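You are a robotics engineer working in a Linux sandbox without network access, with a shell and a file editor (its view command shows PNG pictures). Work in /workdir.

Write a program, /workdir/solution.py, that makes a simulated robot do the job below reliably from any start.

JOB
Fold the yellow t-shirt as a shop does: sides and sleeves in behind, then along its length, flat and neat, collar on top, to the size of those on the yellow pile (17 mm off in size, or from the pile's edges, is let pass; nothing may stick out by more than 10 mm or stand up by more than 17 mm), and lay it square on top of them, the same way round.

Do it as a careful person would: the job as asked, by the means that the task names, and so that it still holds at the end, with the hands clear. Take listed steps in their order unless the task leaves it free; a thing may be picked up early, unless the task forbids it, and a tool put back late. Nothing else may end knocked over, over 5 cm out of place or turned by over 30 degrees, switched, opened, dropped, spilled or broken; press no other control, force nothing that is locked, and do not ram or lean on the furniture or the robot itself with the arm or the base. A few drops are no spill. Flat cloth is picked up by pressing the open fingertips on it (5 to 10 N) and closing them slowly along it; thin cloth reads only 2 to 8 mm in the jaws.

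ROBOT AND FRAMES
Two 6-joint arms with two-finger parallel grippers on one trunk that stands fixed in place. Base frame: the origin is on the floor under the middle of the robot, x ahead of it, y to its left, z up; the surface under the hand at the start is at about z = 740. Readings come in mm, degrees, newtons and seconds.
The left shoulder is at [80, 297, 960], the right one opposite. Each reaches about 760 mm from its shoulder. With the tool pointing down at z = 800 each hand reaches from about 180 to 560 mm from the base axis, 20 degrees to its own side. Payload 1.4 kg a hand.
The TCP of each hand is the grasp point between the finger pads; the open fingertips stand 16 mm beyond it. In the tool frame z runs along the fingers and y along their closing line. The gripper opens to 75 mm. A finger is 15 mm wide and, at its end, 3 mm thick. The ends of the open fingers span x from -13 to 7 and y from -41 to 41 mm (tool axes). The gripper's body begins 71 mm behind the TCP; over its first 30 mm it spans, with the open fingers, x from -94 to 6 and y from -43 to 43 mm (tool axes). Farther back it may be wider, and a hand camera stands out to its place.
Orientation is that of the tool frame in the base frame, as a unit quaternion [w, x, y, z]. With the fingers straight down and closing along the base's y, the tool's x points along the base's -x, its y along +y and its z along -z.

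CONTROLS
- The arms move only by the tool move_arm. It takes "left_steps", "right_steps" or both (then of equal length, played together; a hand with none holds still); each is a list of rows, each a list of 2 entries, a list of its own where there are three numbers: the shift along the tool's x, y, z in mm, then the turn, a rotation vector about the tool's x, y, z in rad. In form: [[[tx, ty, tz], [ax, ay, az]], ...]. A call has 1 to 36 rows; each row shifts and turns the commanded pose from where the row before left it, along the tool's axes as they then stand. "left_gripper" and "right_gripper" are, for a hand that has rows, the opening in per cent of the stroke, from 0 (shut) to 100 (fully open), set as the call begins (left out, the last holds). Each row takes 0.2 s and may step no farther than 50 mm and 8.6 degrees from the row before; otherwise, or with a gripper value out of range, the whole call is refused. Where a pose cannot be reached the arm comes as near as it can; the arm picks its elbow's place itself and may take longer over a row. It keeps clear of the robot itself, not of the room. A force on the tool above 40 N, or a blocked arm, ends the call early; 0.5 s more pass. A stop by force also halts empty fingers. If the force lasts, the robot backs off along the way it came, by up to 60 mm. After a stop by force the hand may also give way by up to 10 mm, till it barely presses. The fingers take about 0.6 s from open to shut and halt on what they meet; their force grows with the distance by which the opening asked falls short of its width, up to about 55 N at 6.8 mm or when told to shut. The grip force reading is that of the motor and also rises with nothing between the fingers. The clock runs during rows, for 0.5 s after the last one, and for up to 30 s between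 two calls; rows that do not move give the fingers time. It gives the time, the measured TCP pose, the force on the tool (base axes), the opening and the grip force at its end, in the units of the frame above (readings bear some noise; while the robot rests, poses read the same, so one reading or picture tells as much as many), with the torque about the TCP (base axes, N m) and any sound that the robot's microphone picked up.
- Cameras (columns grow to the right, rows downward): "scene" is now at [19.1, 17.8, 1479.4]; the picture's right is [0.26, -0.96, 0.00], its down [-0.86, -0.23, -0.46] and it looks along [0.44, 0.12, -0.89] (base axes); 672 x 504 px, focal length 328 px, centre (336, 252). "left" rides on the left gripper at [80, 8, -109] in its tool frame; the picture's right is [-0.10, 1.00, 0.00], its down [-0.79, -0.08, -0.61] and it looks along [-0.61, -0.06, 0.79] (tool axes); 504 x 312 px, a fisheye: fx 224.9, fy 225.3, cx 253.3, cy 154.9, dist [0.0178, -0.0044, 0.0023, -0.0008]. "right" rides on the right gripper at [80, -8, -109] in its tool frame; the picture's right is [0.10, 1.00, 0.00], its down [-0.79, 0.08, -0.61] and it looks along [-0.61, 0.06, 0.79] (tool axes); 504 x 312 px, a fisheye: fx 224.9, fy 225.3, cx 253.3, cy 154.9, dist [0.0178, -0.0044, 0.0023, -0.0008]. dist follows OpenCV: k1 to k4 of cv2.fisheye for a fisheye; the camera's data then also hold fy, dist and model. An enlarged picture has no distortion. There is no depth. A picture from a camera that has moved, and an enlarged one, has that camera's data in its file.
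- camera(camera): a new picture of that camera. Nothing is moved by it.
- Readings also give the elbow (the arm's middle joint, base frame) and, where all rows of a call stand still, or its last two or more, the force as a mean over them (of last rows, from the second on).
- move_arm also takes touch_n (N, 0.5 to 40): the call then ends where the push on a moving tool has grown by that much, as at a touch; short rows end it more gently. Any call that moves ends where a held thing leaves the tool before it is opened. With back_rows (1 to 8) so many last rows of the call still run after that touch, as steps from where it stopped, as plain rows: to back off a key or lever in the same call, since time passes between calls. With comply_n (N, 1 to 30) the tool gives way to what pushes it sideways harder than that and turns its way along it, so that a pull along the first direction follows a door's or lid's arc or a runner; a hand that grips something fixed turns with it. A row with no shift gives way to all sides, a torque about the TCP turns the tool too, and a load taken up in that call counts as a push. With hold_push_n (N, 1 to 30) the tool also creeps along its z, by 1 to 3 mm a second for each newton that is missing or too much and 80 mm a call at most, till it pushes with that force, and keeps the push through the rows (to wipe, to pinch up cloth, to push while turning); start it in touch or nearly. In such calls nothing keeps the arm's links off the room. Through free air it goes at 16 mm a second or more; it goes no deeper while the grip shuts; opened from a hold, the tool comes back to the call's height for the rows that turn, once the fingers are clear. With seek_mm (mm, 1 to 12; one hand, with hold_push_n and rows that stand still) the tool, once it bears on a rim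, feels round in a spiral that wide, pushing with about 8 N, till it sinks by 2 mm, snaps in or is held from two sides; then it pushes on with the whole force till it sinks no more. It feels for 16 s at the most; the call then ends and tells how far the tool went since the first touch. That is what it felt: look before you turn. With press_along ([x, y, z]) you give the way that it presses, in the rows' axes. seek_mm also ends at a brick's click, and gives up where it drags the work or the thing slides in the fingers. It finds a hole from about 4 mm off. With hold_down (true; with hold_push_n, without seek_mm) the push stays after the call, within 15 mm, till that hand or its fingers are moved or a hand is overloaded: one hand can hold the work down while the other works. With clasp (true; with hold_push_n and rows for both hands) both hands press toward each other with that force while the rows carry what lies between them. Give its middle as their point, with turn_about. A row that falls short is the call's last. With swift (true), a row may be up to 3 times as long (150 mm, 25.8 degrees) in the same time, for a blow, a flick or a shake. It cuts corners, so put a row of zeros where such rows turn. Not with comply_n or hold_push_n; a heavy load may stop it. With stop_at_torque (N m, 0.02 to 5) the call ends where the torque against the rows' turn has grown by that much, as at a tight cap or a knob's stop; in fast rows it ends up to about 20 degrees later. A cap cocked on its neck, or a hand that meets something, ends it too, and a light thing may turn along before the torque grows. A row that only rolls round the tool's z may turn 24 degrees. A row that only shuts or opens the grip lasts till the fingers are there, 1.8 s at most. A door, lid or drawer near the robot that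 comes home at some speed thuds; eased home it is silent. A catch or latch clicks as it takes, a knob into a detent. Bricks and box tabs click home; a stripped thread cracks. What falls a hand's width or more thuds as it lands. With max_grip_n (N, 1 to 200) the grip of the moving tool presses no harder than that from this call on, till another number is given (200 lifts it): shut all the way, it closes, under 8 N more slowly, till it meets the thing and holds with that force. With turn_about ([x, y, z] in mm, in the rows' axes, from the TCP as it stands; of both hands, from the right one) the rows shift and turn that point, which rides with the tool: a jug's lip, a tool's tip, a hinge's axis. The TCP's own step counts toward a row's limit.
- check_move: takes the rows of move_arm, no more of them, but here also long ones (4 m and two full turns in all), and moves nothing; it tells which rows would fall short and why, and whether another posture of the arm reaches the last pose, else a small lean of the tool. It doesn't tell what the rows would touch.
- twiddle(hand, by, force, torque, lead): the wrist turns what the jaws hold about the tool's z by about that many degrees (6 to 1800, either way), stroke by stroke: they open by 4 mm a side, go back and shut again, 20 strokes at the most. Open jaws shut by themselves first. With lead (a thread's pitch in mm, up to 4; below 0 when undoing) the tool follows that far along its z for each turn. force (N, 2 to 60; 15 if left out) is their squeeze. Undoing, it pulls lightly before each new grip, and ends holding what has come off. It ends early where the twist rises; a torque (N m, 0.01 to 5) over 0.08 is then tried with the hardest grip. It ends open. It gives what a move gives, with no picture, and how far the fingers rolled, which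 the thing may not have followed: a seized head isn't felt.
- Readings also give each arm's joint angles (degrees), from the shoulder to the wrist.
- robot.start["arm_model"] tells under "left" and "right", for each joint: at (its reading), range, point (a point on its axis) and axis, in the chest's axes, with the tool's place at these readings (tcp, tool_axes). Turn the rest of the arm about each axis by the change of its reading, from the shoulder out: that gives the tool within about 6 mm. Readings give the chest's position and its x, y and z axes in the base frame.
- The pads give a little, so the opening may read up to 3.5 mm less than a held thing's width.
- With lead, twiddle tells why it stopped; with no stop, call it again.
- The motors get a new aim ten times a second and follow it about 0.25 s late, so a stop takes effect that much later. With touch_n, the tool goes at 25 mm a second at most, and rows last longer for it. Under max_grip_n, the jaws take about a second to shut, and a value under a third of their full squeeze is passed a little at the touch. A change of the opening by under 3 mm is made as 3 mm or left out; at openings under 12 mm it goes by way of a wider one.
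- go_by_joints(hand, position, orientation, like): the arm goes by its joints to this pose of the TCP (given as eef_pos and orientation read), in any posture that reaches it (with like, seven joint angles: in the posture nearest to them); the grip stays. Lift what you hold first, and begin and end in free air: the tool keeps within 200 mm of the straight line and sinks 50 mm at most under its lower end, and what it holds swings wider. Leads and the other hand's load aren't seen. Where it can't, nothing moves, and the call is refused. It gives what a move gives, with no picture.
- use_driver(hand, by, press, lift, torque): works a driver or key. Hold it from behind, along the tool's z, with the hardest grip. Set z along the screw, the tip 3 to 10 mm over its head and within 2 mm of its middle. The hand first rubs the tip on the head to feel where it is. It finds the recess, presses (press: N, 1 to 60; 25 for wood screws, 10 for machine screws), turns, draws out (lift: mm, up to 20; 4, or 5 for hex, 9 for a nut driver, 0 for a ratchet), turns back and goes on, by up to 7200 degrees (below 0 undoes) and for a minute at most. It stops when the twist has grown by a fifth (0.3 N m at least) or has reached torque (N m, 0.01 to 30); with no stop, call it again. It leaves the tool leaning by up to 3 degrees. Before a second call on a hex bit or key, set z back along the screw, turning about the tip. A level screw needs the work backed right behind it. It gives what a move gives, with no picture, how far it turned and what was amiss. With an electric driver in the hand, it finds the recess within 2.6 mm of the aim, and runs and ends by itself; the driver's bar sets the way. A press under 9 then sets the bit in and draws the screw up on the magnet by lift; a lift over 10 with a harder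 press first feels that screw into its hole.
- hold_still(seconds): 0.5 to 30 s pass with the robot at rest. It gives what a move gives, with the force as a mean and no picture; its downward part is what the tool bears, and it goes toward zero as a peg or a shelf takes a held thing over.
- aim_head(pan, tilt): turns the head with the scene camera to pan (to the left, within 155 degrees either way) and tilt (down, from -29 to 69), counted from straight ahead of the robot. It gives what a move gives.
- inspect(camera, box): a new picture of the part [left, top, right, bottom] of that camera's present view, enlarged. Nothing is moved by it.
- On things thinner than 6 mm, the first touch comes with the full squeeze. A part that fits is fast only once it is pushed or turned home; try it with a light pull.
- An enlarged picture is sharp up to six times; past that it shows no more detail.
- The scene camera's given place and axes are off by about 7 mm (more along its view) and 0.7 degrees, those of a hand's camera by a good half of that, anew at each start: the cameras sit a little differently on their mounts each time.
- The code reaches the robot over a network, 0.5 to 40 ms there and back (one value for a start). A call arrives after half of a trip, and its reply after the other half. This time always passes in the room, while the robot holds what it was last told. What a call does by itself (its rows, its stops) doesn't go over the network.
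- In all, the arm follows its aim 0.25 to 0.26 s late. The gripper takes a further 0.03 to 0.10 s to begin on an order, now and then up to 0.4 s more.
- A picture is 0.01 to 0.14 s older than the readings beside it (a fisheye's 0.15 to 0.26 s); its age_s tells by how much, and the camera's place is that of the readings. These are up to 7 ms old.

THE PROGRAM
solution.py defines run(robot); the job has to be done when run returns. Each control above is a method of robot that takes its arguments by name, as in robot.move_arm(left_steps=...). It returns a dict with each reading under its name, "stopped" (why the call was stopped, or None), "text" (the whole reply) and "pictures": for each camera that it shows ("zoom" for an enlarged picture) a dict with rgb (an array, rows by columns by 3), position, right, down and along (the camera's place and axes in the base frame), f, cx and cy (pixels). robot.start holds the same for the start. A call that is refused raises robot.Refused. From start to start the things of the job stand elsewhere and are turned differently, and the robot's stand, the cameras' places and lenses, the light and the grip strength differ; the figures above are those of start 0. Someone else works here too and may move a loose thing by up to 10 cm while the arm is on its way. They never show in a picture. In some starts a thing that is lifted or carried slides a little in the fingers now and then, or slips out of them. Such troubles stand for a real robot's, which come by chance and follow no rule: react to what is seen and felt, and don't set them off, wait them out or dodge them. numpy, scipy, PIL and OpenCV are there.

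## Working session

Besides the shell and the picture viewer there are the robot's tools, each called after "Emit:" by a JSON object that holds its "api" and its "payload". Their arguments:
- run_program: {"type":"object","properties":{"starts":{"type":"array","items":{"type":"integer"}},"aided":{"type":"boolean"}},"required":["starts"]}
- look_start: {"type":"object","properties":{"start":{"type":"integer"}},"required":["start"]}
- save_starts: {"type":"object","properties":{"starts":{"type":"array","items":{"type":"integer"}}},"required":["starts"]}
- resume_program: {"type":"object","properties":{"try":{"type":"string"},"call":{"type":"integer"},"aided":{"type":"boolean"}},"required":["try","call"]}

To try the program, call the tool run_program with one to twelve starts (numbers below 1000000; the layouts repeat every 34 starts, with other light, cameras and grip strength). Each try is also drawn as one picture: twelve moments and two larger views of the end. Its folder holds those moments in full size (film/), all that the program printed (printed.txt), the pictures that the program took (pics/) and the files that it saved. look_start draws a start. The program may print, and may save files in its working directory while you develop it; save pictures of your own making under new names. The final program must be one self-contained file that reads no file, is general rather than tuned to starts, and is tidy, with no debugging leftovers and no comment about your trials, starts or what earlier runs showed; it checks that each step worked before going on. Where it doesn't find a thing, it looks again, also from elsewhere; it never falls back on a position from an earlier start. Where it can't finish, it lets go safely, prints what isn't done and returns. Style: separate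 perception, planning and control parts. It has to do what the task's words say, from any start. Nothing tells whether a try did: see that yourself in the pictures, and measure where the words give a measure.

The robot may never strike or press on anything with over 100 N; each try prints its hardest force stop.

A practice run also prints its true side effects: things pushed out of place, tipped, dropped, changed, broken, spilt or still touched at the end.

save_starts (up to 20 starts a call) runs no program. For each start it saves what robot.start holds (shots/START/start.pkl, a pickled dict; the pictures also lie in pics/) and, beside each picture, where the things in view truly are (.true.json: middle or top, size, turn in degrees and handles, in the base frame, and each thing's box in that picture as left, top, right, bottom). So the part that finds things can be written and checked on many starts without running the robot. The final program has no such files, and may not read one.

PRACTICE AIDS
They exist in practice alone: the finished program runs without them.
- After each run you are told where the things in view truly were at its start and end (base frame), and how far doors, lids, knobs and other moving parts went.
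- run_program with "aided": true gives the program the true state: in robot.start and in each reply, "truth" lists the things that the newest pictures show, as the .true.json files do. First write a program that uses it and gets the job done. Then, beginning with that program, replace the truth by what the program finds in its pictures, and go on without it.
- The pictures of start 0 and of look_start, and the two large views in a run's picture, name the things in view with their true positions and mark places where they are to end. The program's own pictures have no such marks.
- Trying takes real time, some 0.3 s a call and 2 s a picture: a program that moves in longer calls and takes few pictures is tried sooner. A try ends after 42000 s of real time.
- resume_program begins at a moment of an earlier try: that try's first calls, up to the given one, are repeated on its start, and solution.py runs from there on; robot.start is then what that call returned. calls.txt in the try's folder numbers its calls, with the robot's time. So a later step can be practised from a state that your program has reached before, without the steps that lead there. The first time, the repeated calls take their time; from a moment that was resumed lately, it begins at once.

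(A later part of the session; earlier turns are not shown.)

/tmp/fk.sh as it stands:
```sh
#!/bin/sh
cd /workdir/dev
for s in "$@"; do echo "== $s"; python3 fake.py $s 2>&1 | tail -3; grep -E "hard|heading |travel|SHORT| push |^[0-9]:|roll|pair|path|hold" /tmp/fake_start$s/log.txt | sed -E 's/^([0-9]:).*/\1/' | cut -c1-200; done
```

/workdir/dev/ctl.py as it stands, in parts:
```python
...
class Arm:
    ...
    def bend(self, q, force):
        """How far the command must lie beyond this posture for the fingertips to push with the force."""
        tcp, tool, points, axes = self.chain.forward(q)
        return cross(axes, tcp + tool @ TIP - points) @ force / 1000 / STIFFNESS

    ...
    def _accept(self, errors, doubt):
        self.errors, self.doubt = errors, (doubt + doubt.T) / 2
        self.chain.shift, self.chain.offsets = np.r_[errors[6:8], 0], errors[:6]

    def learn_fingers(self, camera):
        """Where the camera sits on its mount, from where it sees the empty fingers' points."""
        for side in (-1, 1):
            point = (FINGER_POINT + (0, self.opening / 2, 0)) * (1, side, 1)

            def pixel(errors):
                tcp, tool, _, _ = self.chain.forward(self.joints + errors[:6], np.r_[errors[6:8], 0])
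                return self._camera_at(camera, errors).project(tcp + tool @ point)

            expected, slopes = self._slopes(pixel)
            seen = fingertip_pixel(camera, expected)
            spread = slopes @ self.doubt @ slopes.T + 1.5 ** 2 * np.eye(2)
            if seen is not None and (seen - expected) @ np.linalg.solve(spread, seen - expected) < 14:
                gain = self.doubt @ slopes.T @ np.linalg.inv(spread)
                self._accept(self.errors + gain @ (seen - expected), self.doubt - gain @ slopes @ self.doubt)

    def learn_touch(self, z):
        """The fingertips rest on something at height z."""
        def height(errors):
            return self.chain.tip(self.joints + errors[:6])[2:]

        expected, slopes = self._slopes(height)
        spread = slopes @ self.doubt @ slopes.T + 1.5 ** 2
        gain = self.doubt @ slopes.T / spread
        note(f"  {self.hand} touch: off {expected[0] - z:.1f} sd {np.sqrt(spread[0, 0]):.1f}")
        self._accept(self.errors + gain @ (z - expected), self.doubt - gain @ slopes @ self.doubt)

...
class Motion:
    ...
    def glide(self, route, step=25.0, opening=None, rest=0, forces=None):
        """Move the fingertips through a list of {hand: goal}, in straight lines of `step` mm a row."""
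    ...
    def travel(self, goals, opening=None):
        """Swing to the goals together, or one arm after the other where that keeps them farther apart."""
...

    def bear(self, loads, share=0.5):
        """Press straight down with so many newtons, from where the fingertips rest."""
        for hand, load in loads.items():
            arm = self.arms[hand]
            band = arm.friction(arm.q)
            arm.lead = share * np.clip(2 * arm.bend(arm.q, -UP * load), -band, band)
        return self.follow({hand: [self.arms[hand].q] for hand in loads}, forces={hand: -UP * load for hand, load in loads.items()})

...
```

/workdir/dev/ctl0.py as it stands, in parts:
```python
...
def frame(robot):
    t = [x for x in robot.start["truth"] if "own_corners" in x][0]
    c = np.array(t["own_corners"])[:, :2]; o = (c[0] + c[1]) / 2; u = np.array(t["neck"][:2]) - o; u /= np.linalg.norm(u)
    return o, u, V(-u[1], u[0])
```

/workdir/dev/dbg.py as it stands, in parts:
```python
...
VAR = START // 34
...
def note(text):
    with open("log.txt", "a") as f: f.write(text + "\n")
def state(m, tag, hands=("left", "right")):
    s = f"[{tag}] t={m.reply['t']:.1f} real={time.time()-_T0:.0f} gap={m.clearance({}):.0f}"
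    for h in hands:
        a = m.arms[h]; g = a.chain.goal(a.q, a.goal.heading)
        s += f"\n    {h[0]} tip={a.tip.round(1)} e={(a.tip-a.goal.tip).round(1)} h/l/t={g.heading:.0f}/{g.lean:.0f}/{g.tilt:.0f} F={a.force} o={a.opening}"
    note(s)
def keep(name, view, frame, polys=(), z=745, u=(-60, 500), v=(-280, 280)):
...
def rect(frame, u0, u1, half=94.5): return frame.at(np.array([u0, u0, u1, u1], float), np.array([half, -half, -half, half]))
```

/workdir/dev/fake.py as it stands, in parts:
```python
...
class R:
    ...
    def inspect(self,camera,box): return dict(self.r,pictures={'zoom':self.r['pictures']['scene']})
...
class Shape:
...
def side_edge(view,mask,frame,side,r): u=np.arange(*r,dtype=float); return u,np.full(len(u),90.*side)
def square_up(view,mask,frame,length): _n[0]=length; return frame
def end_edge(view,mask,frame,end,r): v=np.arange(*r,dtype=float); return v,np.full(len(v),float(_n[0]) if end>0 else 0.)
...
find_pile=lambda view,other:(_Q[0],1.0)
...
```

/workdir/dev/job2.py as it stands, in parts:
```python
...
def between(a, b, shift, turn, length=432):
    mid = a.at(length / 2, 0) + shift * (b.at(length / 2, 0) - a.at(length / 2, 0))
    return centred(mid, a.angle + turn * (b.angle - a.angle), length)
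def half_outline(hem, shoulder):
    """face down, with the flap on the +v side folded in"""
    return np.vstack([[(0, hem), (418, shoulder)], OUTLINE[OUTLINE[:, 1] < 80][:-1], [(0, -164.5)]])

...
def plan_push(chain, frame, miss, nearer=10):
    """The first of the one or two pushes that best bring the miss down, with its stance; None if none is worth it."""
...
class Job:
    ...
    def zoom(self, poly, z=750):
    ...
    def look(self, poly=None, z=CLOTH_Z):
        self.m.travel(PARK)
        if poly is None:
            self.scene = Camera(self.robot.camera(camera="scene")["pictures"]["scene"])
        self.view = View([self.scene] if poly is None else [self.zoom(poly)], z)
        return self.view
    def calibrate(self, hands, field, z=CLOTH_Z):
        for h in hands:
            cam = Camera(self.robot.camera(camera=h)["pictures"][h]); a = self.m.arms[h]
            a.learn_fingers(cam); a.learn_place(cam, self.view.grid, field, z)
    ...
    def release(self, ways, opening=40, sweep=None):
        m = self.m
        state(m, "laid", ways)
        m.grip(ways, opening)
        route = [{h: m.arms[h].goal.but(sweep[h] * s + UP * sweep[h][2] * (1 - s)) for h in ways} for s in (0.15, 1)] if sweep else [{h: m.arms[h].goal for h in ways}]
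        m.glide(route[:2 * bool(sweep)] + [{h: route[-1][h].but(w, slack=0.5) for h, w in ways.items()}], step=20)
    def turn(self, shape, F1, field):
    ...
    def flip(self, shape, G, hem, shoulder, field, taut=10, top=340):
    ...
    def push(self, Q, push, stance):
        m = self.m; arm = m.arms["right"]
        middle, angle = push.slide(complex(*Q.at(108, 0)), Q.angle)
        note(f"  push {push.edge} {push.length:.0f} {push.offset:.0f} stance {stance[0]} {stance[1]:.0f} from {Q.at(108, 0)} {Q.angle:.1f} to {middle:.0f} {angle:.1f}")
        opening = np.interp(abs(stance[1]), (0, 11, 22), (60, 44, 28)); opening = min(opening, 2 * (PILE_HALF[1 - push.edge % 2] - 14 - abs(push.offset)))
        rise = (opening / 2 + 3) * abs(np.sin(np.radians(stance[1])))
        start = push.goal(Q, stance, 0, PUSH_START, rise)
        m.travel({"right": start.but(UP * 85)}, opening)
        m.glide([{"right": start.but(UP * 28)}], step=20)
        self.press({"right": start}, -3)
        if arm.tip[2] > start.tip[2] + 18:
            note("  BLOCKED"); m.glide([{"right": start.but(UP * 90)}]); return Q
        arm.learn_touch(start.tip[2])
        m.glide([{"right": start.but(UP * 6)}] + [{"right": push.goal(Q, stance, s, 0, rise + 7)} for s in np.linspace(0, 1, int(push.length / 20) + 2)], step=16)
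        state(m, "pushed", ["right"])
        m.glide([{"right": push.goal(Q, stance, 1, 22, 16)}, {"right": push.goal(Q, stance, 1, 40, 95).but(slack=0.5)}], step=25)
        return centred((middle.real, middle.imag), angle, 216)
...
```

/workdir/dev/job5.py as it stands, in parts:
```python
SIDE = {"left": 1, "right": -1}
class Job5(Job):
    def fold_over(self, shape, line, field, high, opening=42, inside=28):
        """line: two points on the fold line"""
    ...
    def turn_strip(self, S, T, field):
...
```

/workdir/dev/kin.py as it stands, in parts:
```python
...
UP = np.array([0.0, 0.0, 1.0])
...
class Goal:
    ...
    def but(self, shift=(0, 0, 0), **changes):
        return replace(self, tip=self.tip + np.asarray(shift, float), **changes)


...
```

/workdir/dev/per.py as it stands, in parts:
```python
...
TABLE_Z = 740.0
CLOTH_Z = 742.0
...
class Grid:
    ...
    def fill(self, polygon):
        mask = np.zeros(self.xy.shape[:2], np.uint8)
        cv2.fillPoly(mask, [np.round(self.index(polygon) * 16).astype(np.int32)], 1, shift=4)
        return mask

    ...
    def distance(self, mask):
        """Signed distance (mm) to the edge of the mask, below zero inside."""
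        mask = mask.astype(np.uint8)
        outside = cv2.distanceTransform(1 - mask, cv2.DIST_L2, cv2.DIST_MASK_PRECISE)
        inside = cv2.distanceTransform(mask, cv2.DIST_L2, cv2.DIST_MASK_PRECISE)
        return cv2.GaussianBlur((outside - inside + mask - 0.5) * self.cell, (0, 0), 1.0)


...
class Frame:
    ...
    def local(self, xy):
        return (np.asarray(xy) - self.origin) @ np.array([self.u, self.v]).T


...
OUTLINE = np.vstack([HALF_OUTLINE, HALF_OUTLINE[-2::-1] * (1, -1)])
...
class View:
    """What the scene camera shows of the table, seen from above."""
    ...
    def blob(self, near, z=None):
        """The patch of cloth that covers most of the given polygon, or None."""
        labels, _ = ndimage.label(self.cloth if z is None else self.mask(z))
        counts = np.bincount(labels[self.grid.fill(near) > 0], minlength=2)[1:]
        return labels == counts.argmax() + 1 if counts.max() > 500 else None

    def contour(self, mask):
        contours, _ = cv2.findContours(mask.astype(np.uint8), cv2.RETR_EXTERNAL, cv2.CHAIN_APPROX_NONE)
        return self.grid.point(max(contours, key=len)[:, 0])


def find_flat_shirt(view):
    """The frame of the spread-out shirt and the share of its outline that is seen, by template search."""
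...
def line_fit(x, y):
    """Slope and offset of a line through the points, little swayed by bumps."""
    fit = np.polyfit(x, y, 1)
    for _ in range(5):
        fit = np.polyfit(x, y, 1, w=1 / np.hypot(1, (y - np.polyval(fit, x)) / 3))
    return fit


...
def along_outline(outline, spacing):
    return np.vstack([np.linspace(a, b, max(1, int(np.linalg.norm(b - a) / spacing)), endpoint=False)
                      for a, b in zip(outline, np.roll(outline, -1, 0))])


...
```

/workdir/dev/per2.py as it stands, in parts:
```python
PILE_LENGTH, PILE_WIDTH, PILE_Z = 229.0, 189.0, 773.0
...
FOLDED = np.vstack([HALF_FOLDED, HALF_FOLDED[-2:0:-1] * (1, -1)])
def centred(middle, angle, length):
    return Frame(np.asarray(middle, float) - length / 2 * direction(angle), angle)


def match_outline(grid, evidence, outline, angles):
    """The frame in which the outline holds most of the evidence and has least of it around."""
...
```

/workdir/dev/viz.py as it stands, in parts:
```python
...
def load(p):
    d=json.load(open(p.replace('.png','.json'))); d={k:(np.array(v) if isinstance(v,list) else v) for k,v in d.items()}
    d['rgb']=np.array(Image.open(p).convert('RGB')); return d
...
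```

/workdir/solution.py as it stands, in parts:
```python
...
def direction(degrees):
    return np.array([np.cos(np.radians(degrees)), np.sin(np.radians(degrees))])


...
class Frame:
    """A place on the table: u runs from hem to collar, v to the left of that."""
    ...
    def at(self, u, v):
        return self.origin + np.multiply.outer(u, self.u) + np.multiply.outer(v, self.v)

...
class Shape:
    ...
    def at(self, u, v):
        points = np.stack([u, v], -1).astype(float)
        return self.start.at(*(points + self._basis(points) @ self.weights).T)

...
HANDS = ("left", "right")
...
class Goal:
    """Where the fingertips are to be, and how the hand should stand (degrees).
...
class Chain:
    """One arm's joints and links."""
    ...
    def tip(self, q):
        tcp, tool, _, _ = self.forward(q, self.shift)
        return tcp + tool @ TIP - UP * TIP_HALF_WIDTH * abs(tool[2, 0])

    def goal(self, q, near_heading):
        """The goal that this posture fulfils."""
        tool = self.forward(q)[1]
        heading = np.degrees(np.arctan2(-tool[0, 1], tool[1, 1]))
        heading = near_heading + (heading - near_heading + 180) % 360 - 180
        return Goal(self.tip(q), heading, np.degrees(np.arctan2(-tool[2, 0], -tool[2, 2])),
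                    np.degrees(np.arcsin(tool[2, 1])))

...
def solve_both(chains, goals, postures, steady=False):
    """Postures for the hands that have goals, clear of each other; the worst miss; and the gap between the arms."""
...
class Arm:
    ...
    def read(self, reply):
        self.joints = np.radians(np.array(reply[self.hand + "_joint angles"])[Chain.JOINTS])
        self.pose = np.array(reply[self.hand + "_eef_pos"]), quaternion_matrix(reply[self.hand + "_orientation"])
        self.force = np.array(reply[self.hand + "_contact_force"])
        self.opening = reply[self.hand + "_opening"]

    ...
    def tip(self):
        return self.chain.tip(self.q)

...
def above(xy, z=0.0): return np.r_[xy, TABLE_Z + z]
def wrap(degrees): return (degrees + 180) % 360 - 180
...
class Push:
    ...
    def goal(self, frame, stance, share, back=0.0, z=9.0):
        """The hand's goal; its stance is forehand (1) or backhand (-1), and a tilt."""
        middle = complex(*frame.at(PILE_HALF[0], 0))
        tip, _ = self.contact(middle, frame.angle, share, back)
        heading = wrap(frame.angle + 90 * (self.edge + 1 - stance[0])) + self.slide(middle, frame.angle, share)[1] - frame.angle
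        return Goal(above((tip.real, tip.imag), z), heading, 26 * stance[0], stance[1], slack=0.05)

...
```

```bash
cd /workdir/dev
cat > t28.py <<'E'
import pickle,sys
exec(open('/workdir/solution.py').read())
st=pickle.load(open('../shots/0/start.pkl','rb')); C={h:Chain(st,h) for h in HANDS}; SIDE={"left":1,"right":-1}
def show(tag,goals):
    q,miss,gap=solve_both(C,goals,{})
    s=f"{tag}: miss {miss:.0f} gap {gap:.0f}"
    for h in HANDS:
        g=C[h].goal(q[h],goals[h].heading); s+=f" | {goals[h].tip.round()} hlt {g.heading:.0f} {g.lean:.0f} {g.tilt:.0f} q3 {np.degrees(q[h][2]):.0f} q6 {np.degrees(q[h][5]):.0f}"
    print(s)
if __name__=='__main__':
  for ang,cx,cy in ((-180,290,30),(-172,290,20),(-172,270,20),(-165,285,10)):
    S=Frame(np.array([cx,cy])-430*direction(ang),ang); print(ang,cx,cy,S.origin)
    for ul,vl,ur,vr in ((140,0,385,0),(140,-45,385,45),(110,-45,370,45)):
        show(f' slide {ul} {vl}',{'left':Goal(above(S.at(ul,vl),4),ang+150,15,slack=.4),'right':Goal(above(S.at(ur,vr),4),ang+230,10,slack=.4)})
    for ll,lr in ((25,25),(32,25)):
      for u,z in ((405,2),(190,60),(510,185)):
        if u>500: u=(S.origin[0]-215)/-S.u[0]
        show(f' grip {ll} {u:.0f}',{h:Goal(above(S.at(u,-SIDE[h]*70),z),wrap(ang+90*SIDE[h]),{'left':ll,'right':lr}[h],SIDE[h]*7,slack=.02,floor=776 if h=='right' else 740) for h in HANDS})
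  print('carry')
  for c,a in (((430,30),0),((430,30),10),((367,-370),20),((395,-349),0),((365,-348),-20),((452,-307),-12),((370,-378),6),((309,-401),-27),((422,-376),16),((317,-292),30),((275,-351),3)):
    Q=Frame(c,a)
    for t in (20,40):
        show(f' {c} {a} d {np.linalg.norm(Q.at(0,70)-(60,300)):.0f} t{t}',{h:Goal(above(Q.at(0,SIDE[h]*68),58 if c[1]<0 else 5),a,12,-SIDE[h]*t,slack=.3,floor=776 if c[1]<0 else 740) for h in HANDS})
E
python t28.py | sed 's/  */ /g'
```

```text
-180 290 30 [720. 30.]
 slide 140 0: miss 3 gap 38 | [580. 30. 744.] hlt -31 25 -4 q3 43 q6 -3 | [335. 30. 744.] hlt 50 19 0 q3 103 q6 0
 slide 140 -45: miss 0 gap 66 | [580. 75. 744.] hlt -30 19 0 q3 37 q6 -6 | [335. -15. 744.] hlt 50 10 0 q3 100 q6 -4
 slide 110 -45: miss 0 gap 67 | [610. 75. 744.] hlt -30 24 0 q3 34 q6 -7 | [350. -15. 744.] hlt 50 10 0 q3 97 q6 -5
 grip 25 405: miss 0 gap 38 | [315. 100. 742.] hlt -90 28 7 q3 140 q6 -55 | [315. -40. 742.] hlt 90 28 -7 q3 132 q6 -46
 grip 25 190: miss 0 gap 38 | [530. 100. 800.] hlt -90 28 7 q3 76 q6 -69 | [530. -40. 800.] hlt 90 28 -7 q3 67 q6 -63
 grip 25 505: miss 0 gap 38 | [215. 100. 925.] hlt -90 28 7 q3 133 q6 -40 | [215. -40. 925.] hlt 90 28 -7 q3 125 q6 -32
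 grip 32 405: miss 0 gap 41 | [315. 100. 742.] hlt -90 32 7 q3 142 q6 -56 | [315. -40. 742.] hlt 90 25 -7 q3 129 q6 -45
 grip 32 190: miss 0 gap 41 | [530. 100. 800.] hlt -90 32 7 q3 78 q6 -70 | [530. -40. 800.] hlt 90 25 -7 q3 64 q6 -62
 grip 32 505: miss 0 gap 41 | [215. 100. 925.] hlt -90 32 7 q3 136 q6 -41 | [215. -40. 925.] hlt 90 25 -7 q3 123 q6 -31
-172 290 20 [715.8 79.8]
 slide 140 0: miss 0 gap 38 | [577. 60. 744.] hlt -22 20 -1 q3 41 q6 2 | [335. 26. 744.] hlt 58 14 0 q3 97 q6 -8
 slide 140 -45: miss 0 gap 87 | [571. 105. 744.] hlt -22 17 0 q3 47 q6 -1 | [341. -18. 744.] hlt 58 10 0 q3 100 q6 -12
 slide 110 -45: miss 0 gap 83 | [601. 109. 744.] hlt -22 20 0 q3 34 q6 -2 | [356. -16. 744.] hlt 58 10 0 q3 96 q6 -14
 grip 25 405: miss 0 gap 38 | [305. 93. 742.] hlt -82 28 7 q3 143 q6 -43 | [324. -46. 742.] hlt 98 28 -7 q3 129 q6 -57
 grip 25 190: miss 0 gap 38 | [518. 123. 800.] hlt -82 28 7 q3 86 q6 -63 | [537. -16. 800.] hlt 98 28 -7 q3 53 q6 -70
 grip 25 506: miss 0 gap 38 | [205. 79. 925.] hlt -82 28 7 q3 132 q6 -26 | [225. -60. 925.] hlt 98 28 -7 q3 126 q6 -45
 grip 32 405: miss 0 gap 41 | [305. 93. 742.] hlt -82 32 7 q3 146 q6 -45 | [324. -46. 742.] hlt 98 25 -7 q3 127 q6 -56
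 grip 32 190: miss 0 gap 41 | [518. 123. 800.] hlt -82 32 7 q3 89 q6 -64 | [537. -16. 800.] hlt 98 25 -7 q3 50 q6 -69
 grip 32 506: miss 0 gap 41 | [205. 79. 925.] hlt -82 32 7 q3 136 q6 -27 | [225. -60. 925.] hlt 98 25 -7 q3 124 q6 -44
-172 270 20 [695.8 79.8]
 slide 140 0: miss 0 gap 37 | [557. 60. 744.] hlt -22 17 -0 q3 44 q6 4 | [315. 26. 744.] hlt 58 10 0 q3 95 q6 -6
 slide 140 -45: miss 0 gap 92 | [551. 105. 744.] hlt -22 16 0 q3 57 q6 -0 | [321. -18. 744.] hlt 58 10 0 q3 104 q6 -10
 slide 110 -45: miss 0 gap 88 | [581. 109. 744.] hlt -22 17 0 q3 43 q6 -2 | [336. -16. 744.] hlt 58 10 0 q3 101 q6 -12
 grip 25 405: miss 0 gap 38 | [285. 93. 742.] hlt -82 28 7 q3 147 q6 -41 | [304. -46. 742.] hlt 98 28 -7 q3 133 q6 -55
 grip 25 190: miss 0 gap 38 | [498. 123. 800.] hlt -82 28 7 q3 93 q6 -62 | [517. -16. 800.] hlt 98 28 -7 q3 63 q6 -68
 grip 25 486: miss 0 gap 38 | [205. 82. 925.] hlt -82 28 7 q3 132 q6 -26 | [225. -57. 925.] hlt 98 28 -7 q3 126 q6 -44
 grip 32 405: miss 0 gap 40 | [285. 93. 742.] hlt -82 32 7 q3 150 q6 -42 | [304. -46. 742.] hlt 98 25 -7 q3 131 q6 -54
 grip 32 190: miss 0 gap 41 | [498. 123. 800.] hlt -82 32 7 q3 96 q6 -63 | [517. -16. 800.] hlt 98 25 -7 q3 61 q6 -68
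 grip 32 486: miss 0 gap 41 | [205. 82. 925.] hlt -82 32 7 q3 136 q6 -27 | [225. -57. 925.] hlt 98 25 -7 q3 124 q6 -43
-165 285 10 [700.3 121.3]
 slide 140 0: miss 0 gap 38 | [565. 85. 744.] hlt -15 17 -0 q3 46 q6 8 | [328. 22. 744.] hlt 65 10 -0 q3 93 q6 -14
 slide 140 -45: miss 0 gap 97 | [553. 129. 744.] hlt -15 16 -0 q3 59 q6 4 | [340. -22. 744.] hlt 65 10 0 q3 101 q6 -19
 slide 110 -45: miss 0 gap 103 | [582. 136. 744.] hlt -15 17 -0 q3 47 q6 2 | [355. -18. 744.] hlt 65 10 0 q3 97 q6 -20
 grip 25 405: miss 0 gap 38 | [291. 84. 742.] hlt -75 28 7 q3 145 q6 -33 | [327. -51. 742.] hlt 105 28 -7 q3 127 q6 -66
 grip 25 190: miss 0 gap 38 | [499. 140. 800.] hlt -75 28 7 q3 97 q6 -56 | [535. 5. 800.] hlt 105 28 -7 q3 41 q6 -75
 grip 25 502: miss 0 gap 38 | [197. 59. 925.] hlt -75 27 7 q3 129 q6 -14 | [233. -76. 925.] hlt 105 29 -7 q3 126 q6 -57
 grip 32 405: miss 0 gap 40 | [291. 84. 742.] hlt -75 32 7 q3 149 q6 -34 | [327. -51. 742.] hlt 105 25 -7 q3 126 q6 -65
 grip 32 190: miss 0 gap 41 | [499. 140. 800.] hlt -75 32 7 q3 100 q6 -57 | [535. 5. 800.] hlt 105 25 -7 q3 38 q6 -75
 grip 32 502: miss 0 gap 38 | [197. 59. 925.] hlt -75 29 7 q3 131 q6 -14 | [233. -76. 925.] hlt 105 27 -7 q3 125 q6 -56
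carry
 (430, 30) 0 d 421 t20: miss 0 gap 66 | [430. 98. 745.] hlt -0 12 -20 q3 107 q6 25 | [430. -38. 745.] hlt 0 12 20 q3 100 q6 32
 (430, 30) 0 d 421 t40: miss 0 gap 90 | [430. 98. 745.] hlt -0 12 -40 q3 114 q6 24 | [430. -38. 745.] hlt 0 12 40 q3 110 q6 33
 (430, 30) 10 d 410 t20: miss 0 gap 66 | [418. 97. 745.] hlt 10 12 -20 q3 114 q6 36 | [442. -37. 745.] hlt 10 12 20 q3 91 q6 21
 (430, 30) 10 d 410 t40: miss 0 gap 90 | [418. 97. 745.] hlt 10 12 -40 q3 124 q6 36 | [442. -37. 745.] hlt 10 12 40 q3 98 q6 21
 (367, -370) 20 d 667 t20: miss 7 gap 77 | [ 344. -306. 798.] hlt 16 19 -33 q3 34 q6 83 | [ 390. -434. 798.] hlt 20 12 20 q3 91 q6 -48
 (367, -370) 20 d 667 t40: miss 0 gap 87 | [ 344. -306. 798.] hlt 20 16 -40 q3 55 q6 86 | [ 390. -434. 798.] hlt 20 13 40 q3 68 q6 -57
 (395, -349) 0 d 669 t20: miss 3 gap 72 | [ 395. -281. 798.] hlt -4 36 -24 q3 34 q6 59 | [ 395. -417. 798.] hlt 0 12 20 q3 102 q6 -26
 (395, -349) 0 d 669 t40: miss 0 gap 90 | [ 395. -281. 798.] hlt -0 13 -40 q3 40 q6 63 | [ 395. -417. 798.] hlt -0 12 40 q3 87 q6 -36
 (365, -348) -20 d 669 t20: miss 2 gap 71 | [ 388. -284. 798.] hlt -22 36 -22 q3 34 q6 43 | [ 342. -412. 798.] hlt -20 12 20 q3 123 q6 -10
 (365, -348) -20 d 669 t40: miss 0 gap 90 | [ 388. -284. 798.] hlt -20 21 -41 q3 34 q6 48 | [ 342. -412. 798.] hlt -20 12 40 q3 117 q6 -20
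 (452, -307) -12 d 675 t20: miss 3 gap 71 | [ 466. -240. 798.] hlt -14 38 -22 q3 34 q6 43 | [ 438. -374. 798.] hlt -12 12 20 q3 102 q6 -4
 (452, -307) -12 d 675 t40: miss 1 gap 90 | [ 466. -240. 798.] hlt -12 23 -41 q3 34 q6 49 | [ 438. -374. 798.] hlt -12 12 40 q3 97 q6 -11
 (370, -378) 6 d 680 t20: miss 6 gap 75 | [ 363. -310. 798.] hlt -2 40 -27 q3 34 q6 66 | [ 377. -446. 798.] hlt 6 12 20 q3 98 q6 -37
 (370, -378) 6 d 680 t40: miss 0 gap 90 | [ 363. -310. 798.] hlt 6 12 -40 q3 40 q6 71 | [ 377. -446. 798.] hlt 6 12 40 q3 79 q6 -47
 (309, -401) -27 d 698 t20: miss 5 gap 71 | [ 340. -340. 798.] hlt -30 48 -22 q3 41 q6 41 | [ 278. -462. 798.] hlt -27 7 20 q3 122 q6 -20
 (309, -401) -27 d 698 t40: miss 2 gap 90 | [ 340. -340. 798.] hlt -28 31 -41 q3 34 q6 50 | [ 278. -462. 798.] hlt -27 12 40 q3 118 q6 -31
 (422, -376) 16 d 699 t20: miss 13 gap 78 | [ 403. -311. 798.] hlt 0 46 -31 q3 34 q6 66 | [ 441. -441. 798.] hlt 16 12 20 q3 75 q6 -42
 (422, -376) 16 d 699 t40: miss 0 gap 91 | [ 403. -311. 798.] hlt 16 16 -41 q3 34 q6 78 | [ 441. -441. 798.] hlt 16 17 39 q3 55 q6 -49
 (317, -292) 30 d 576 t20: miss 1 gap 64 | [ 283. -233. 798.] hlt 31 -1 -19 q3 60 q6 94 | [ 351. -351. 798.] hlt 30 12 20 q3 111 q6 -47
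 (317, -292) 30 d 576 t40: miss 3 gap 89 | [ 283. -233. 798.] hlt 32 -16 -37 q3 90 q6 91 | [ 351. -351. 798.] hlt 30 12 40 q3 92 q6 -57
 (275, -351) 3 d 618 t20: miss 4 gap 75 | [ 271. -283. 798.] hlt 11 -6 -27 q3 34 q6 74 | [ 279. -419. 798.] hlt 3 12 20 q3 126 q6 -41
 (275, -351) 3 d 618 t40: miss 2 gap 90 | [ 271. -283. 798.] hlt 4 -9 -40 q3 55 q6 68 | [ 279. -419. 798.] hlt 3 12 40 q3 110 q6 -53
```

```bash
cd /workdir/dev; python - <<'E'
s=open('ctl.py').read()
s=s.replace('''    def bear(self, loads, share=0.5):''','''    def bear(self, loads):''').replace('''arm.lead = share * np.clip(2 * arm.bend(arm.q, -UP * load), -band, band)''','''arm.lead = np.clip(arm.bend(arm.q, -UP * load), -band / 2, band / 2)''')
s=s.replace('''    def learn_touch(self, z):''','''    def learn_touch(self, z, error=1.5):''').replace("spread = slopes @ self.doubt @ slopes.T + 1.5 ** 2\n        gain","spread = slopes @ self.doubt @ slopes.T + error ** 2\n        gain")
open('ctl.py','w').write(s)
E
cat > job6.py <<'E'

def left_reach(limit=650):
    def miss(at, angle):
        grip = at + 70j * np.exp(1j * np.radians(angle))
        beyond = [np.abs(grip - (60 + 300j)) - limit, 320 - np.real(at), 2 * (-16 - angle), 2 * (angle - 22)]
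        return 3 * np.sqrt(sum(np.maximum(b, 0) ** 2 for b in beyond))
    return miss

class Job6(Job5):
    def press(self, goals, harder=0, load=7.0, learn=True):
        m = self.m; todo = goals
        for depth in (2, 7, 12, 17):
            m.glide([{h: g.but(-UP * depth) for h, g in todo.items()}], step=12)
            todo = {h: g for h, g in todo.items() if m.arms[h].force[2] < 5 and m.arms[h].tip[2] - g.tip[2] + depth < 5}
            if not todo: break
        m.bear({h: load + harder for h in goals})
        weak = {h: load + harder for h in goals if m.arms[h].force[2] < 0.8 * load}
        if weak: note(f"  weak {list(weak)}"); m.bear(weak)
        state(m, f"press {depth}", goals)
        for h, g in goals.items():
            arm = m.arms[h]
            if learn and abs(arm.tip[2] - g.tip[2]) < 14:
                arm.learn_touch(max(g.tip[2] + 1, TABLE_Z + (arm.opening / 2 + 3) * abs(np.sin(np.radians(g.tilt)))), 2.5)
    def pinch(self, goals, field, opening=40, z=CLOTH_Z):
        m = self.m
        m.travel({h: g.but(UP * 70) for h, g in goals.items()}, opening)
        if field is not None: self.calibrate(goals, field, z)
        m.glide([{h: g.but(UP * 26) for h, g in goals.items()}], step=15)
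        todo = dict(goals)
        for attempt in range(3):
            self.press(todo, 2 * attempt)
            m.grip(todo, 0, max_grip_n=40)
            note("  landed " + str({h: ((m.arms[h].tip - goals[h].tip).round(1), m.arms[h].opening, m.arms[h].force[2]) for h in todo}))
            todo = {h: g for h, g in todo.items() if not 0.8 < m.arms[h].opening < 12}
            if not todo: return True
            note("  MISSED " + str(list(todo)))
            m.grip(todo, opening + 6 * attempt + 6)
            m.glide([{h: g.but(UP * 22) for h, g in todo.items()}], step=15)
        return False
    def slide(self, S, T, field, load, drag):
        m = self.m
        frames = [between(S, T, s, s) for s in np.linspace(0, 1, 7)]
        spots = {"left": (130, -40), "right": (385, 40)}; heading = {"left": (5, -25), "right": (70, 45)}
        def goals(i, stretch=0.0, z={"left": 744, "right": 744}):
            return {h: Goal(np.r_[frames[i].at(spots[h][0] - SIDE[h] * stretch, spots[h][1]), z[h]], np.interp(i, (0, 6), heading[h]), 12 + 8 * (h == "left") * i / 6, slack=0.1) for h in HANDS}
        g = goals(0)
        m.travel({h: x.but(UP * 70) for h, x in g.items()}, 22)
        self.calibrate(g, field, 746)
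        m.glide([{h: x.but(UP * 32) for h, x in g.items()}], step=15)
        self.press(g, load=load, learn=False)
        spots = {h: S.local(m.arms[h].tip[:2]) for h in g}; z = {h: m.arms[h].tip[2] for h in g}
        for h, x in goals(0, 0, z).items(): m.arms[h].goal = x
        for part in ((1, 2, 3), (4, 5, 6)):
            way = {h: goals(part[-1])[h].tip - goals(part[0] - 1)[h].tip for h in g}
            forces = {h: load * (drag * w / np.linalg.norm(w) - UP) for h, w in way.items()}
            m.glide([goals(i, 5, z) for i in part], step=22, forces=forces); state(m, "slid")
        m.glide([{h: m.arms[h].chain.goal(m.arms[h].q, m.arms[h].goal.heading).but(UP * d, slack=0.3) for h in g} for d in (3, 60)], step=22)
    def fold_length(self, S, end, corners, field, high, length=225, inside=32, opening=44, tilt=7):
        m = self.m
        g = {h: Goal(above(S.at(corners[h][0] - inside + opening / 2, corners[h][1]), 3), wrap(S.angle + 90 * SIDE[h]), {"left": 32, "right": 26}[h], tilt * SIDE[h], slack=0.02, floor=TABLE_Z + 36 * (h == "right")) for h in HANDS}
        self.pinch(g, field, opening, 746)
        note(f"  corners {corners} got { {h: S.local(m.arms[h].tip[:2]) for h in g} }")
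        held = np.mean([corners[h][0] for h in g]) - inside
        def pair(F, u, z, spread=4, slack=0.3, lean=0):
            return {h: replace(g[h], tip=above(F.at(u + corners[h][0] - inside - held, corners[h][1] - SIDE[h] * spread), z), slack=slack, tilt=lean * SIDE[h]) for h in HANDS}
        back = held + (min(S.at(held, corners[h][1])[0] for h in g) - 215) / -S.u[0]
        m.glide([pair(S, held + 24, 30, 1, lean=tilt), pair(S, held + 34, 150, lean=tilt), pair(S, back, 185, lean=tilt)], step=22)
        state(m, "towed")
        tow = back - held + 95
        guess = Frame(S.at(tow, 0), S.angle)
        view = View([self.zoom(rect(guess, -90, 260, 160))], 746)
        keep("t", view, guess, u=(-90, 300), v=(-160, 160))
        mask = view.blob(rect(guess, 0, 90, 70))
        H = guess
        if mask is not None:
            hem = np.median(end_edge(view, mask, guess, -1, (-60, 60))[1])
            sides = [np.median(side_edge(view, mask, guess, s, (hem + 15, hem + 70))[1]) for s in (1, -1)]
            note(f"  hem at {hem} sides {sides}")
            if abs(hem) < 60: H = Frame(guess.at(hem, np.mean(sides) if abs(sides[0] - sides[1] - 180) < 20 else 0), S.angle)
        fold = end - length; r = held - fold
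        last = np.sqrt(r ** 2 - (high - 25) ** 2)
        m.glide([pair(H, fold + 40, 178), pair(H, fold - 40, 165), pair(H, fold - 0.62 * r, max(125, high + 30)), pair(H, fold - 0.9 * last, max(80, high + 12)), pair(H, fold - last, high)], step=22)
        self.release({h: np.r_[-S.u * 10 - S.v * SIDE[h] * 12, 45] for h in g}, 68)
        return Frame(H.at(fold, 0), wrap(S.angle + 180))
    def profile(self, K, u=110):
        m = self.m
        g = Goal(above(K.at(u, 175), 40), K.angle - 90, 42, slack=0.3)
        m.travel({"left": g.but(UP * 60)}, 75); m.glide([{"left": g}])
        self.robot.inspect(camera="left", box=[82, 20, 422, 230])
        m.glide([{"left": g.but(UP * 80)}])
    def side_pinch(self, hands, K, at, edges, field, tilt, scoop, opening=52, outside=10):
        m = self.m; half = opening / 2 * np.cos(np.radians(tilt))
        g = {h: Goal(above(K.at(at, edges[h] + SIDE[h] * (outside - half)), (opening / 2 + 3) * np.sin(np.radians(tilt))), K.angle, 14, -tilt * SIDE[h]) for h in hands}
        m.travel({h: x.but(UP * 80) for h, x in g.items()}, opening)
        self.calibrate(g, field, 752)
        m.glide([{h: x.but(UP * 42) for h, x in g.items()}], step=15)
        self.press(g, learn=False)
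        for h in g: m.arms[h].goal = replace(g[h], tip=m.arms[h].tip)
        m.glide([{h: m.arms[h].goal.but(np.r_[-K.v * SIDE[h] * scoop, 0.7 * (TABLE_Z + 2 - g[h].tip[2])]) for h in g}], step=scoop / 4, opening=0, rest=3, forces={h: -UP * 7 for h in g})
        state(m, "shut", hands)
        got = {h: K.local(m.arms[h].tip[:2]) for h in g}; note(f"  got {got} edges {edges} at {at}")
        return got
    def survey(self, Q, at, tilt):
        m = self.m
        g = {h: Goal(above(Q.at(at, SIDE[h] * 68), 125), Q.angle, 14, -tilt * SIDE[h], slack=0.4) for h in HANDS}
        m.travel(g, 40); before = {h: m.arms[h].tip for h in g}
        self.calibrate(g, self.view.grid.distance(self.view.grid.fill(Q.at(*FOLDED.T))), PILE_Z - 3)
        note(f"  survey { {h: (m.arms[h].tip - before[h]).round(1) for h in g} }")
        return {h: (m.arms[h].errors.copy(), m.arms[h].doubt.copy()) for h in g}
    def carry(self, K, length, at, edges, Q, field, tilt0, scoop, tilt):
        m = self.m
        known = self.survey(Q, at, tilt)
        got = self.side_pinch(HANDS, K, at, edges, field, tilt0, scoop)
        half = np.clip((got["left"][1] - got["right"][1]) / 2 + 3, 58, 76); mid = (got["left"][1] + got["right"][1]) / 2
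        def pair(F, u, z, share=1.0, v=0.0, slack=0.3, out=0.0):
            return {h: Goal(above(F.at(u, v + SIDE[h] * (half + out)), z), F.angle, 14, -SIDE[h] * (tilt0 + (tilt - tilt0) * share), slack=slack, floor=TABLE_Z + 36) for h in HANDS}
        T = centred(Q.at(108, 0), Q.angle, length); up = 42
        top, ahead = 130 + 1.2 * (at - 105), 0.9 * (at - 105)
        m.glide([pair(K, at, 35, 0.4, mid), pair(K, at - ahead, top)], step=25)
        state(m, "hung"); self.zoom(rect(K, -60, 300, 180), 820)
        before = {h: m.arms[h].tip for h in HANDS}
        for h in HANDS: m.arms[h]._accept(*known[h])
        note(f"  switch { {h: (m.arms[h].tip - before[h]).round(1) for h in HANDS} }")
        m.glide([pair(T, at - ahead, top)], step=25)
        state(m, "over"); self.zoom(rect(T, -60, 300, 180), 820)
        m.glide([pair(T, at - ahead, top - 25), pair(T, at - 0.3 * ahead, up + 45), pair(T, at, up + 18)], step=18)
        self.zoom(rect(T, -60, 300, 180), 790); state(m, "laid")
        m.grip(HANDS, 24)
        m.glide([pair(T, at, up + 36, out=24), pair(T, at, up + 100, out=55, slack=0.8)], step=18)
    def drag(self, K, length, at, edges, Q, field, top):
        m = self.m; h = "right"
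        got = self.side_pinch([h], K, at, edges, field, 14, 14)
        T = centred(Q.at(108, 0), Q.angle, length)
        def goal(F, v, z, tilt, u=at): return {h: Goal(above(F.at(u, v), z), F.angle, 14, tilt, slack=0.4, floor=TABLE_Z + 36)}
        if top > 180: route = [goal(K, -50, 50, 20), goal(K, 0, 140, 15), goal(K, 30, top, 10), goal(T, 55, top, 10)]; then = [goal(T, 55, top - 30, 15), goal(T, 15, 165, 25)]
        else: route = [goal(K, -60, 50, 20), goal(K, -40, top, 25), goal(T, 170, top, 25), goal(T, 80, top + 10, 25)]; then = [goal(T, -15, top + 10, 30)]
        m.glide(route, step=25); state(m, "over", [h]); self.zoom(rect(T, -60, 300, 260), 800)
        m.glide(then + [goal(T, -45, 105, 35), goal(T, -62, 60, 40)], step=20); state(m, "laid", [h]); self.zoom(rect(T, -60, 300, 200), 790)
        m.grip([h], 30)
        m.glide([goal(T, -72, 85, 40), goal(T, -110, 140, 40)], step=18)
    def pat(self, Q, u):
        m = self.m
        g = {"right": Goal(above(Q.at(u, 0), 55), Q.angle, 12, slack=0.1)}
        m.travel({"right": g["right"].but(UP * 70)}, 70); m.glide([{"right": g["right"].but(UP * 30)}])
        self.press(g, load=9, learn=False); m.glide([{"right": g["right"].but(UP * 80)}])
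E
cat > p14.py <<'E'

def run(robot):
    J = Job6(robot); m = J.m
    view = J.look(); F, share = find_flat_shirt(view)
    home, share = find_pile(view, F.at(*OUTLINE.T)); Q = home
    def shape_of(F, outline, name):
        view = J.look(rect(F, -60, 500, 300)); mask = view.blob(rect(F, 0, 400)) & (view.grid.fill(rect(Q, -20, 235, 112)) == 0)
        s = Shape(view.contour(mask), F, outline)
        note(f"{name}: shift {F.local(s.frame.origin)} {s.frame.angle - F.angle:.1f} share {s.share:.2f} strain {s.strain:.1f}")
        keep(name, view, s.frame, [s.at(*along_outline(outline, 10).T)])
        return s, mask, view.grid.distance(mask)
    def measure(F, length, z, name):
        view = J.look(rect(F, -60, length + 60, 200), z); mask = view.blob(rect(F, 0, length - 30)) & (view.grid.fill(rect(Q, -20, 235, 112)) == 0)
        S = square_up(view, mask, F, length)
        (ul, vl), (ur, vr) = side_edge(view, mask, S, 1, (10, length - 35)), side_edge(view, mask, S, -1, (10, length - 35))
        ev, eu = end_edge(view, mask, S, 1, (-85, 85)); end = np.percentile(eu, 95); k = len(vl) // 9
        note(f"{name}: at {S.origin} {S.angle:.1f} shift {F.local(S.origin)} {S.angle - F.angle:.1f} left {vl[::k]} right {vr[::k]} end {end:.0f} {eu[::17]}")
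        keep(name, view, S, [rect(S, 0, length)], z=z, u=(-40, length + 30), v=(-150, 150))
        return S, end, {"left": (ul, vl), "right": (ur, vr), "end": (ev, eu)}, view.grid.distance(mask)
    def pile(Q, other):
        J.look(rect(Q, -120, 350, 220))
        Q, share = find_pile(J.view, other); note(f"PILE {Q.at(108, 0)} {Q.angle:.1f} share {share:.2f}"); return Q
    load, drag = [(5, 0.3), (7, 0.3), (5, 0.6), (7, 0.6)][VAR % 4]
    high3, tilt3 = [48, 66][VAR // 2 % 2], [7, 7, 2][VAR % 3]
    tilt0, scoop, at, tilt = [12, 20][VAR % 2], [10, 22][VAR // 2 % 2], [108, 135, 122][VAR % 3], [40, 40, 28][VAR // 3 % 3]
    note(f"VARIANT load {load} drag {drag} high3 {high3} tilt3 {tilt3} tilt0 {tilt0} scoop {scoop} at {at} tilt {tilt}")
    s, mask, field = shape_of(F, OUTLINE, "0")
    T = centred((490, 165), -88, 432)
    J.turn(s, T, field)
    s, mask, field = shape_of(T, OUTLINE, "1")
    hem, shoulder = 91, 98
    G = centred((478, 125), -92, 432)
    J.flip(s, G, hem, shoulder, field, taut=16)
    s, mask, field = shape_of(G, half_outline(hem, shoulder), "2")
    F = s.frame
    u, v = side_edge(J.view, mask, F, 1, (10, 400)); line = line_fit(u, v); note(f"  far edge {v[::43]}")
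    J.fold_over(s, [F.at(u, np.polyval(line, u) - w) for u, w in ((0, 179), (400, 191))], field, 50)
    S, end, edges, field = measure(F, 430, 746, "3")
    S = Frame(S.origin, wrap(S.angle))
    T = centred((507, 40), -177, 432)
    J.slide(S, T, field, load, drag)
    guess = T if len(os.environ.get("FAKE", "")) else None
    if guess is None:
        view = J.look(rect(T, -100, 520, 330), 746); mask = view.blob(rect(between(S, T, .7, .7), 100, 330))
        guess = match_outline(view.grid, mask - 0.5, np.array([(0, 90), (425, 90), (425, -90), (0, -90)], float), range(-200, -80, 4))
    S, end, edges, field = measure(guess, 430, 746, "4")
    if abs(wrap(S.angle - T.angle)) > 18 or np.linalg.norm(S.at(400, 0) - T.at(400, 0)) > 60:
        note("SLIDE FAILED"); Job5.turn_strip(J, S, centred((480, 60), -172, 432), field)
        S, end, edges, field = measure(T, 430, 746, "4b")
    corners = {}
    for h, name in (("left", "right"), ("right", "left")):
        v = np.median(edges[name][1][-35:-5]) + 17 * SIDE[h]; corners[h] = (float(np.interp(v, *edges["end"])), float(v))
    K = J.fold_length(S, end, corners, field, high3, tilt=tilt3)
    K, end, edges, field = measure(K, 225, 754, "5")
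    J.profile(K)
    packet = rect(K, 0, 225, 100)
    home = Q = pile(Q, packet)
    grips = {h: float(np.interp(at if VAR < 9 else 115, *edges[h])) for h in HANDS}
    if VAR < 9:
        for attempt in range(3):
            if left_reach(672)(complex(*Q.at(108, 0)), Q.angle) < 20: break
            plan = plan_push(m.chains["right"], Q, left_reach(645))
            if plan is None: break
            Q = pile(J.push(Q, *plan), packet)
        J.carry(K, end, at, grips, Q, field, tilt0, scoop, tilt)
    else:
        J.drag(K, end, 115, grips, Q, field, 215 if VAR == 10 else 125)
    view = J.look(rect(Q, -100, 330, 200), 790)
    keep("6", view, Q, [rect(Q, -6, 223)], z=795, u=(-60, 280), v=(-150, 150))
    if VAR % 2:
        J.pat(Q, 18)
        view = J.look(rect(Q, -100, 330, 200), 790)
        keep("7", view, Q, [rect(Q, -6, 223)], z=795, u=(-60, 280), v=(-150, 150))
    state(m, "end")
E
sed -i 's/self.press({"right": start}, -3)/self.press({"right": start}, -3, learn=False)/' job2.py
sed -i 's/^Job.press=.*/Job6.press=lambda self,goals,*a,**k: self.m.glide([goals]); os.environ["FAKE"]="1"/; s/^Job6.press=\(.*\); os.environ.*/Job6.press=\1\nos.environ["FAKE"]="1"/' fake.py; tail -4 fake.py
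./mk.sh per2.py job2.py job5.py job6.py p14.py; /tmp/fk.sh 0 39 76 113 150 187 225 261 299 336 372 376
```

```text
Job.push=_p
Job6.press=lambda self,goals,*a,**k: self.m.glide([goals])
os.environ["FAKE"]="1"
run(_r); print('t',_r.r['t'])
== 0
t 156.3
0:
  hold left (30, 135) heading -20.0
  hold right (362, -165) heading 40.0
1:
2:
3:
4:
5:
== 39
t 180.30000000000004
0:
  hold left (30, 135) heading 0.0
  hold right (362, -165) heading 60.0
1:
2:
3:
4:
5:
  push 1 192 -20 stance -1 0 from [ 363.8 -524. ] -18.0 to 366-335j 16.4
== 76
t 155.89999999999998
0:
  hold left (30, 135) heading -20.0
  hold right (362, -165) heading 40.0
1:
2:
3:
4:
5:
== 113
t 178.10000000000002
0:
  hold left (30, 135) heading 60.0
  hold right (362, -165) heading 40.0
1:
2:
3:
4:
5:
  push 1 128 -30 stance -1 0 from [ 402.8 -440.1] -17.0 to 402-314j 17.4
== 150
t 180.2
0:
  hold left (30, 135) heading -19.999999999999996
  hold right (362, -165) heading 20.0
1:
2:
3:
4:
5:
  push 3 75 30 stance -1 -0 from [ 268.5 -351.3] 3.0 to 259-425j -17.1
  push 1 192 0 stance -1 0 from [ 259.3 -425.4] -17.1 to 316-242j -17.1
== 187
t 175.1
0:
  hold left (30, 135) heading -40.0
  hold right (362, -165) heading 20.0
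1:
2:
3:
4:
5:
  push 1 160 30 stance -1 0 from [ 365.3 -489.1] 28.0 to 348-334j -15.0
== 225
t 165.69999999999996
0:
  hold left (30, 135) heading 80.0
  hold right (362, -165) heading 40.0
1:
2:
3:
4:
5:
  push 1 75 -20 stance -1 0 from [ 303.9 -422.8] -20.0 to 321-350j -6.6
== 261
t 163.5
0:
  hold left (30, 135) heading 80.0
  hold right (362, -165) heading 40.0
1:
2:
3:
4:
5:
== 299
t 167.59999999999997
0:
  hold left (30, 135) heading -20.0
  hold right (362, -165) heading 40.0
1:
2:
3:
4:
5:
  push 1 112 -20 stance -1 0 from [ 399.5 -446. ] 0.0 to 380-336j 20.1
== 336
t 155.09999999999997
0:
  hold left (30, 135) heading -20.0
  hold right (362, -165) heading 40.0
1:
2:
3:
4:
5:
== 372
t 147.39999999999998
0:
  hold left (30, 135) heading 60.0
  hold right (362, -165) heading 40.0
1:
2:
3:
4:
5:
== 376
t 153.3
0:
  hold left (30, 135) heading 0.0
  hold right (325, -205) heading 40.0
1:
2:
3:
4:
5:
```

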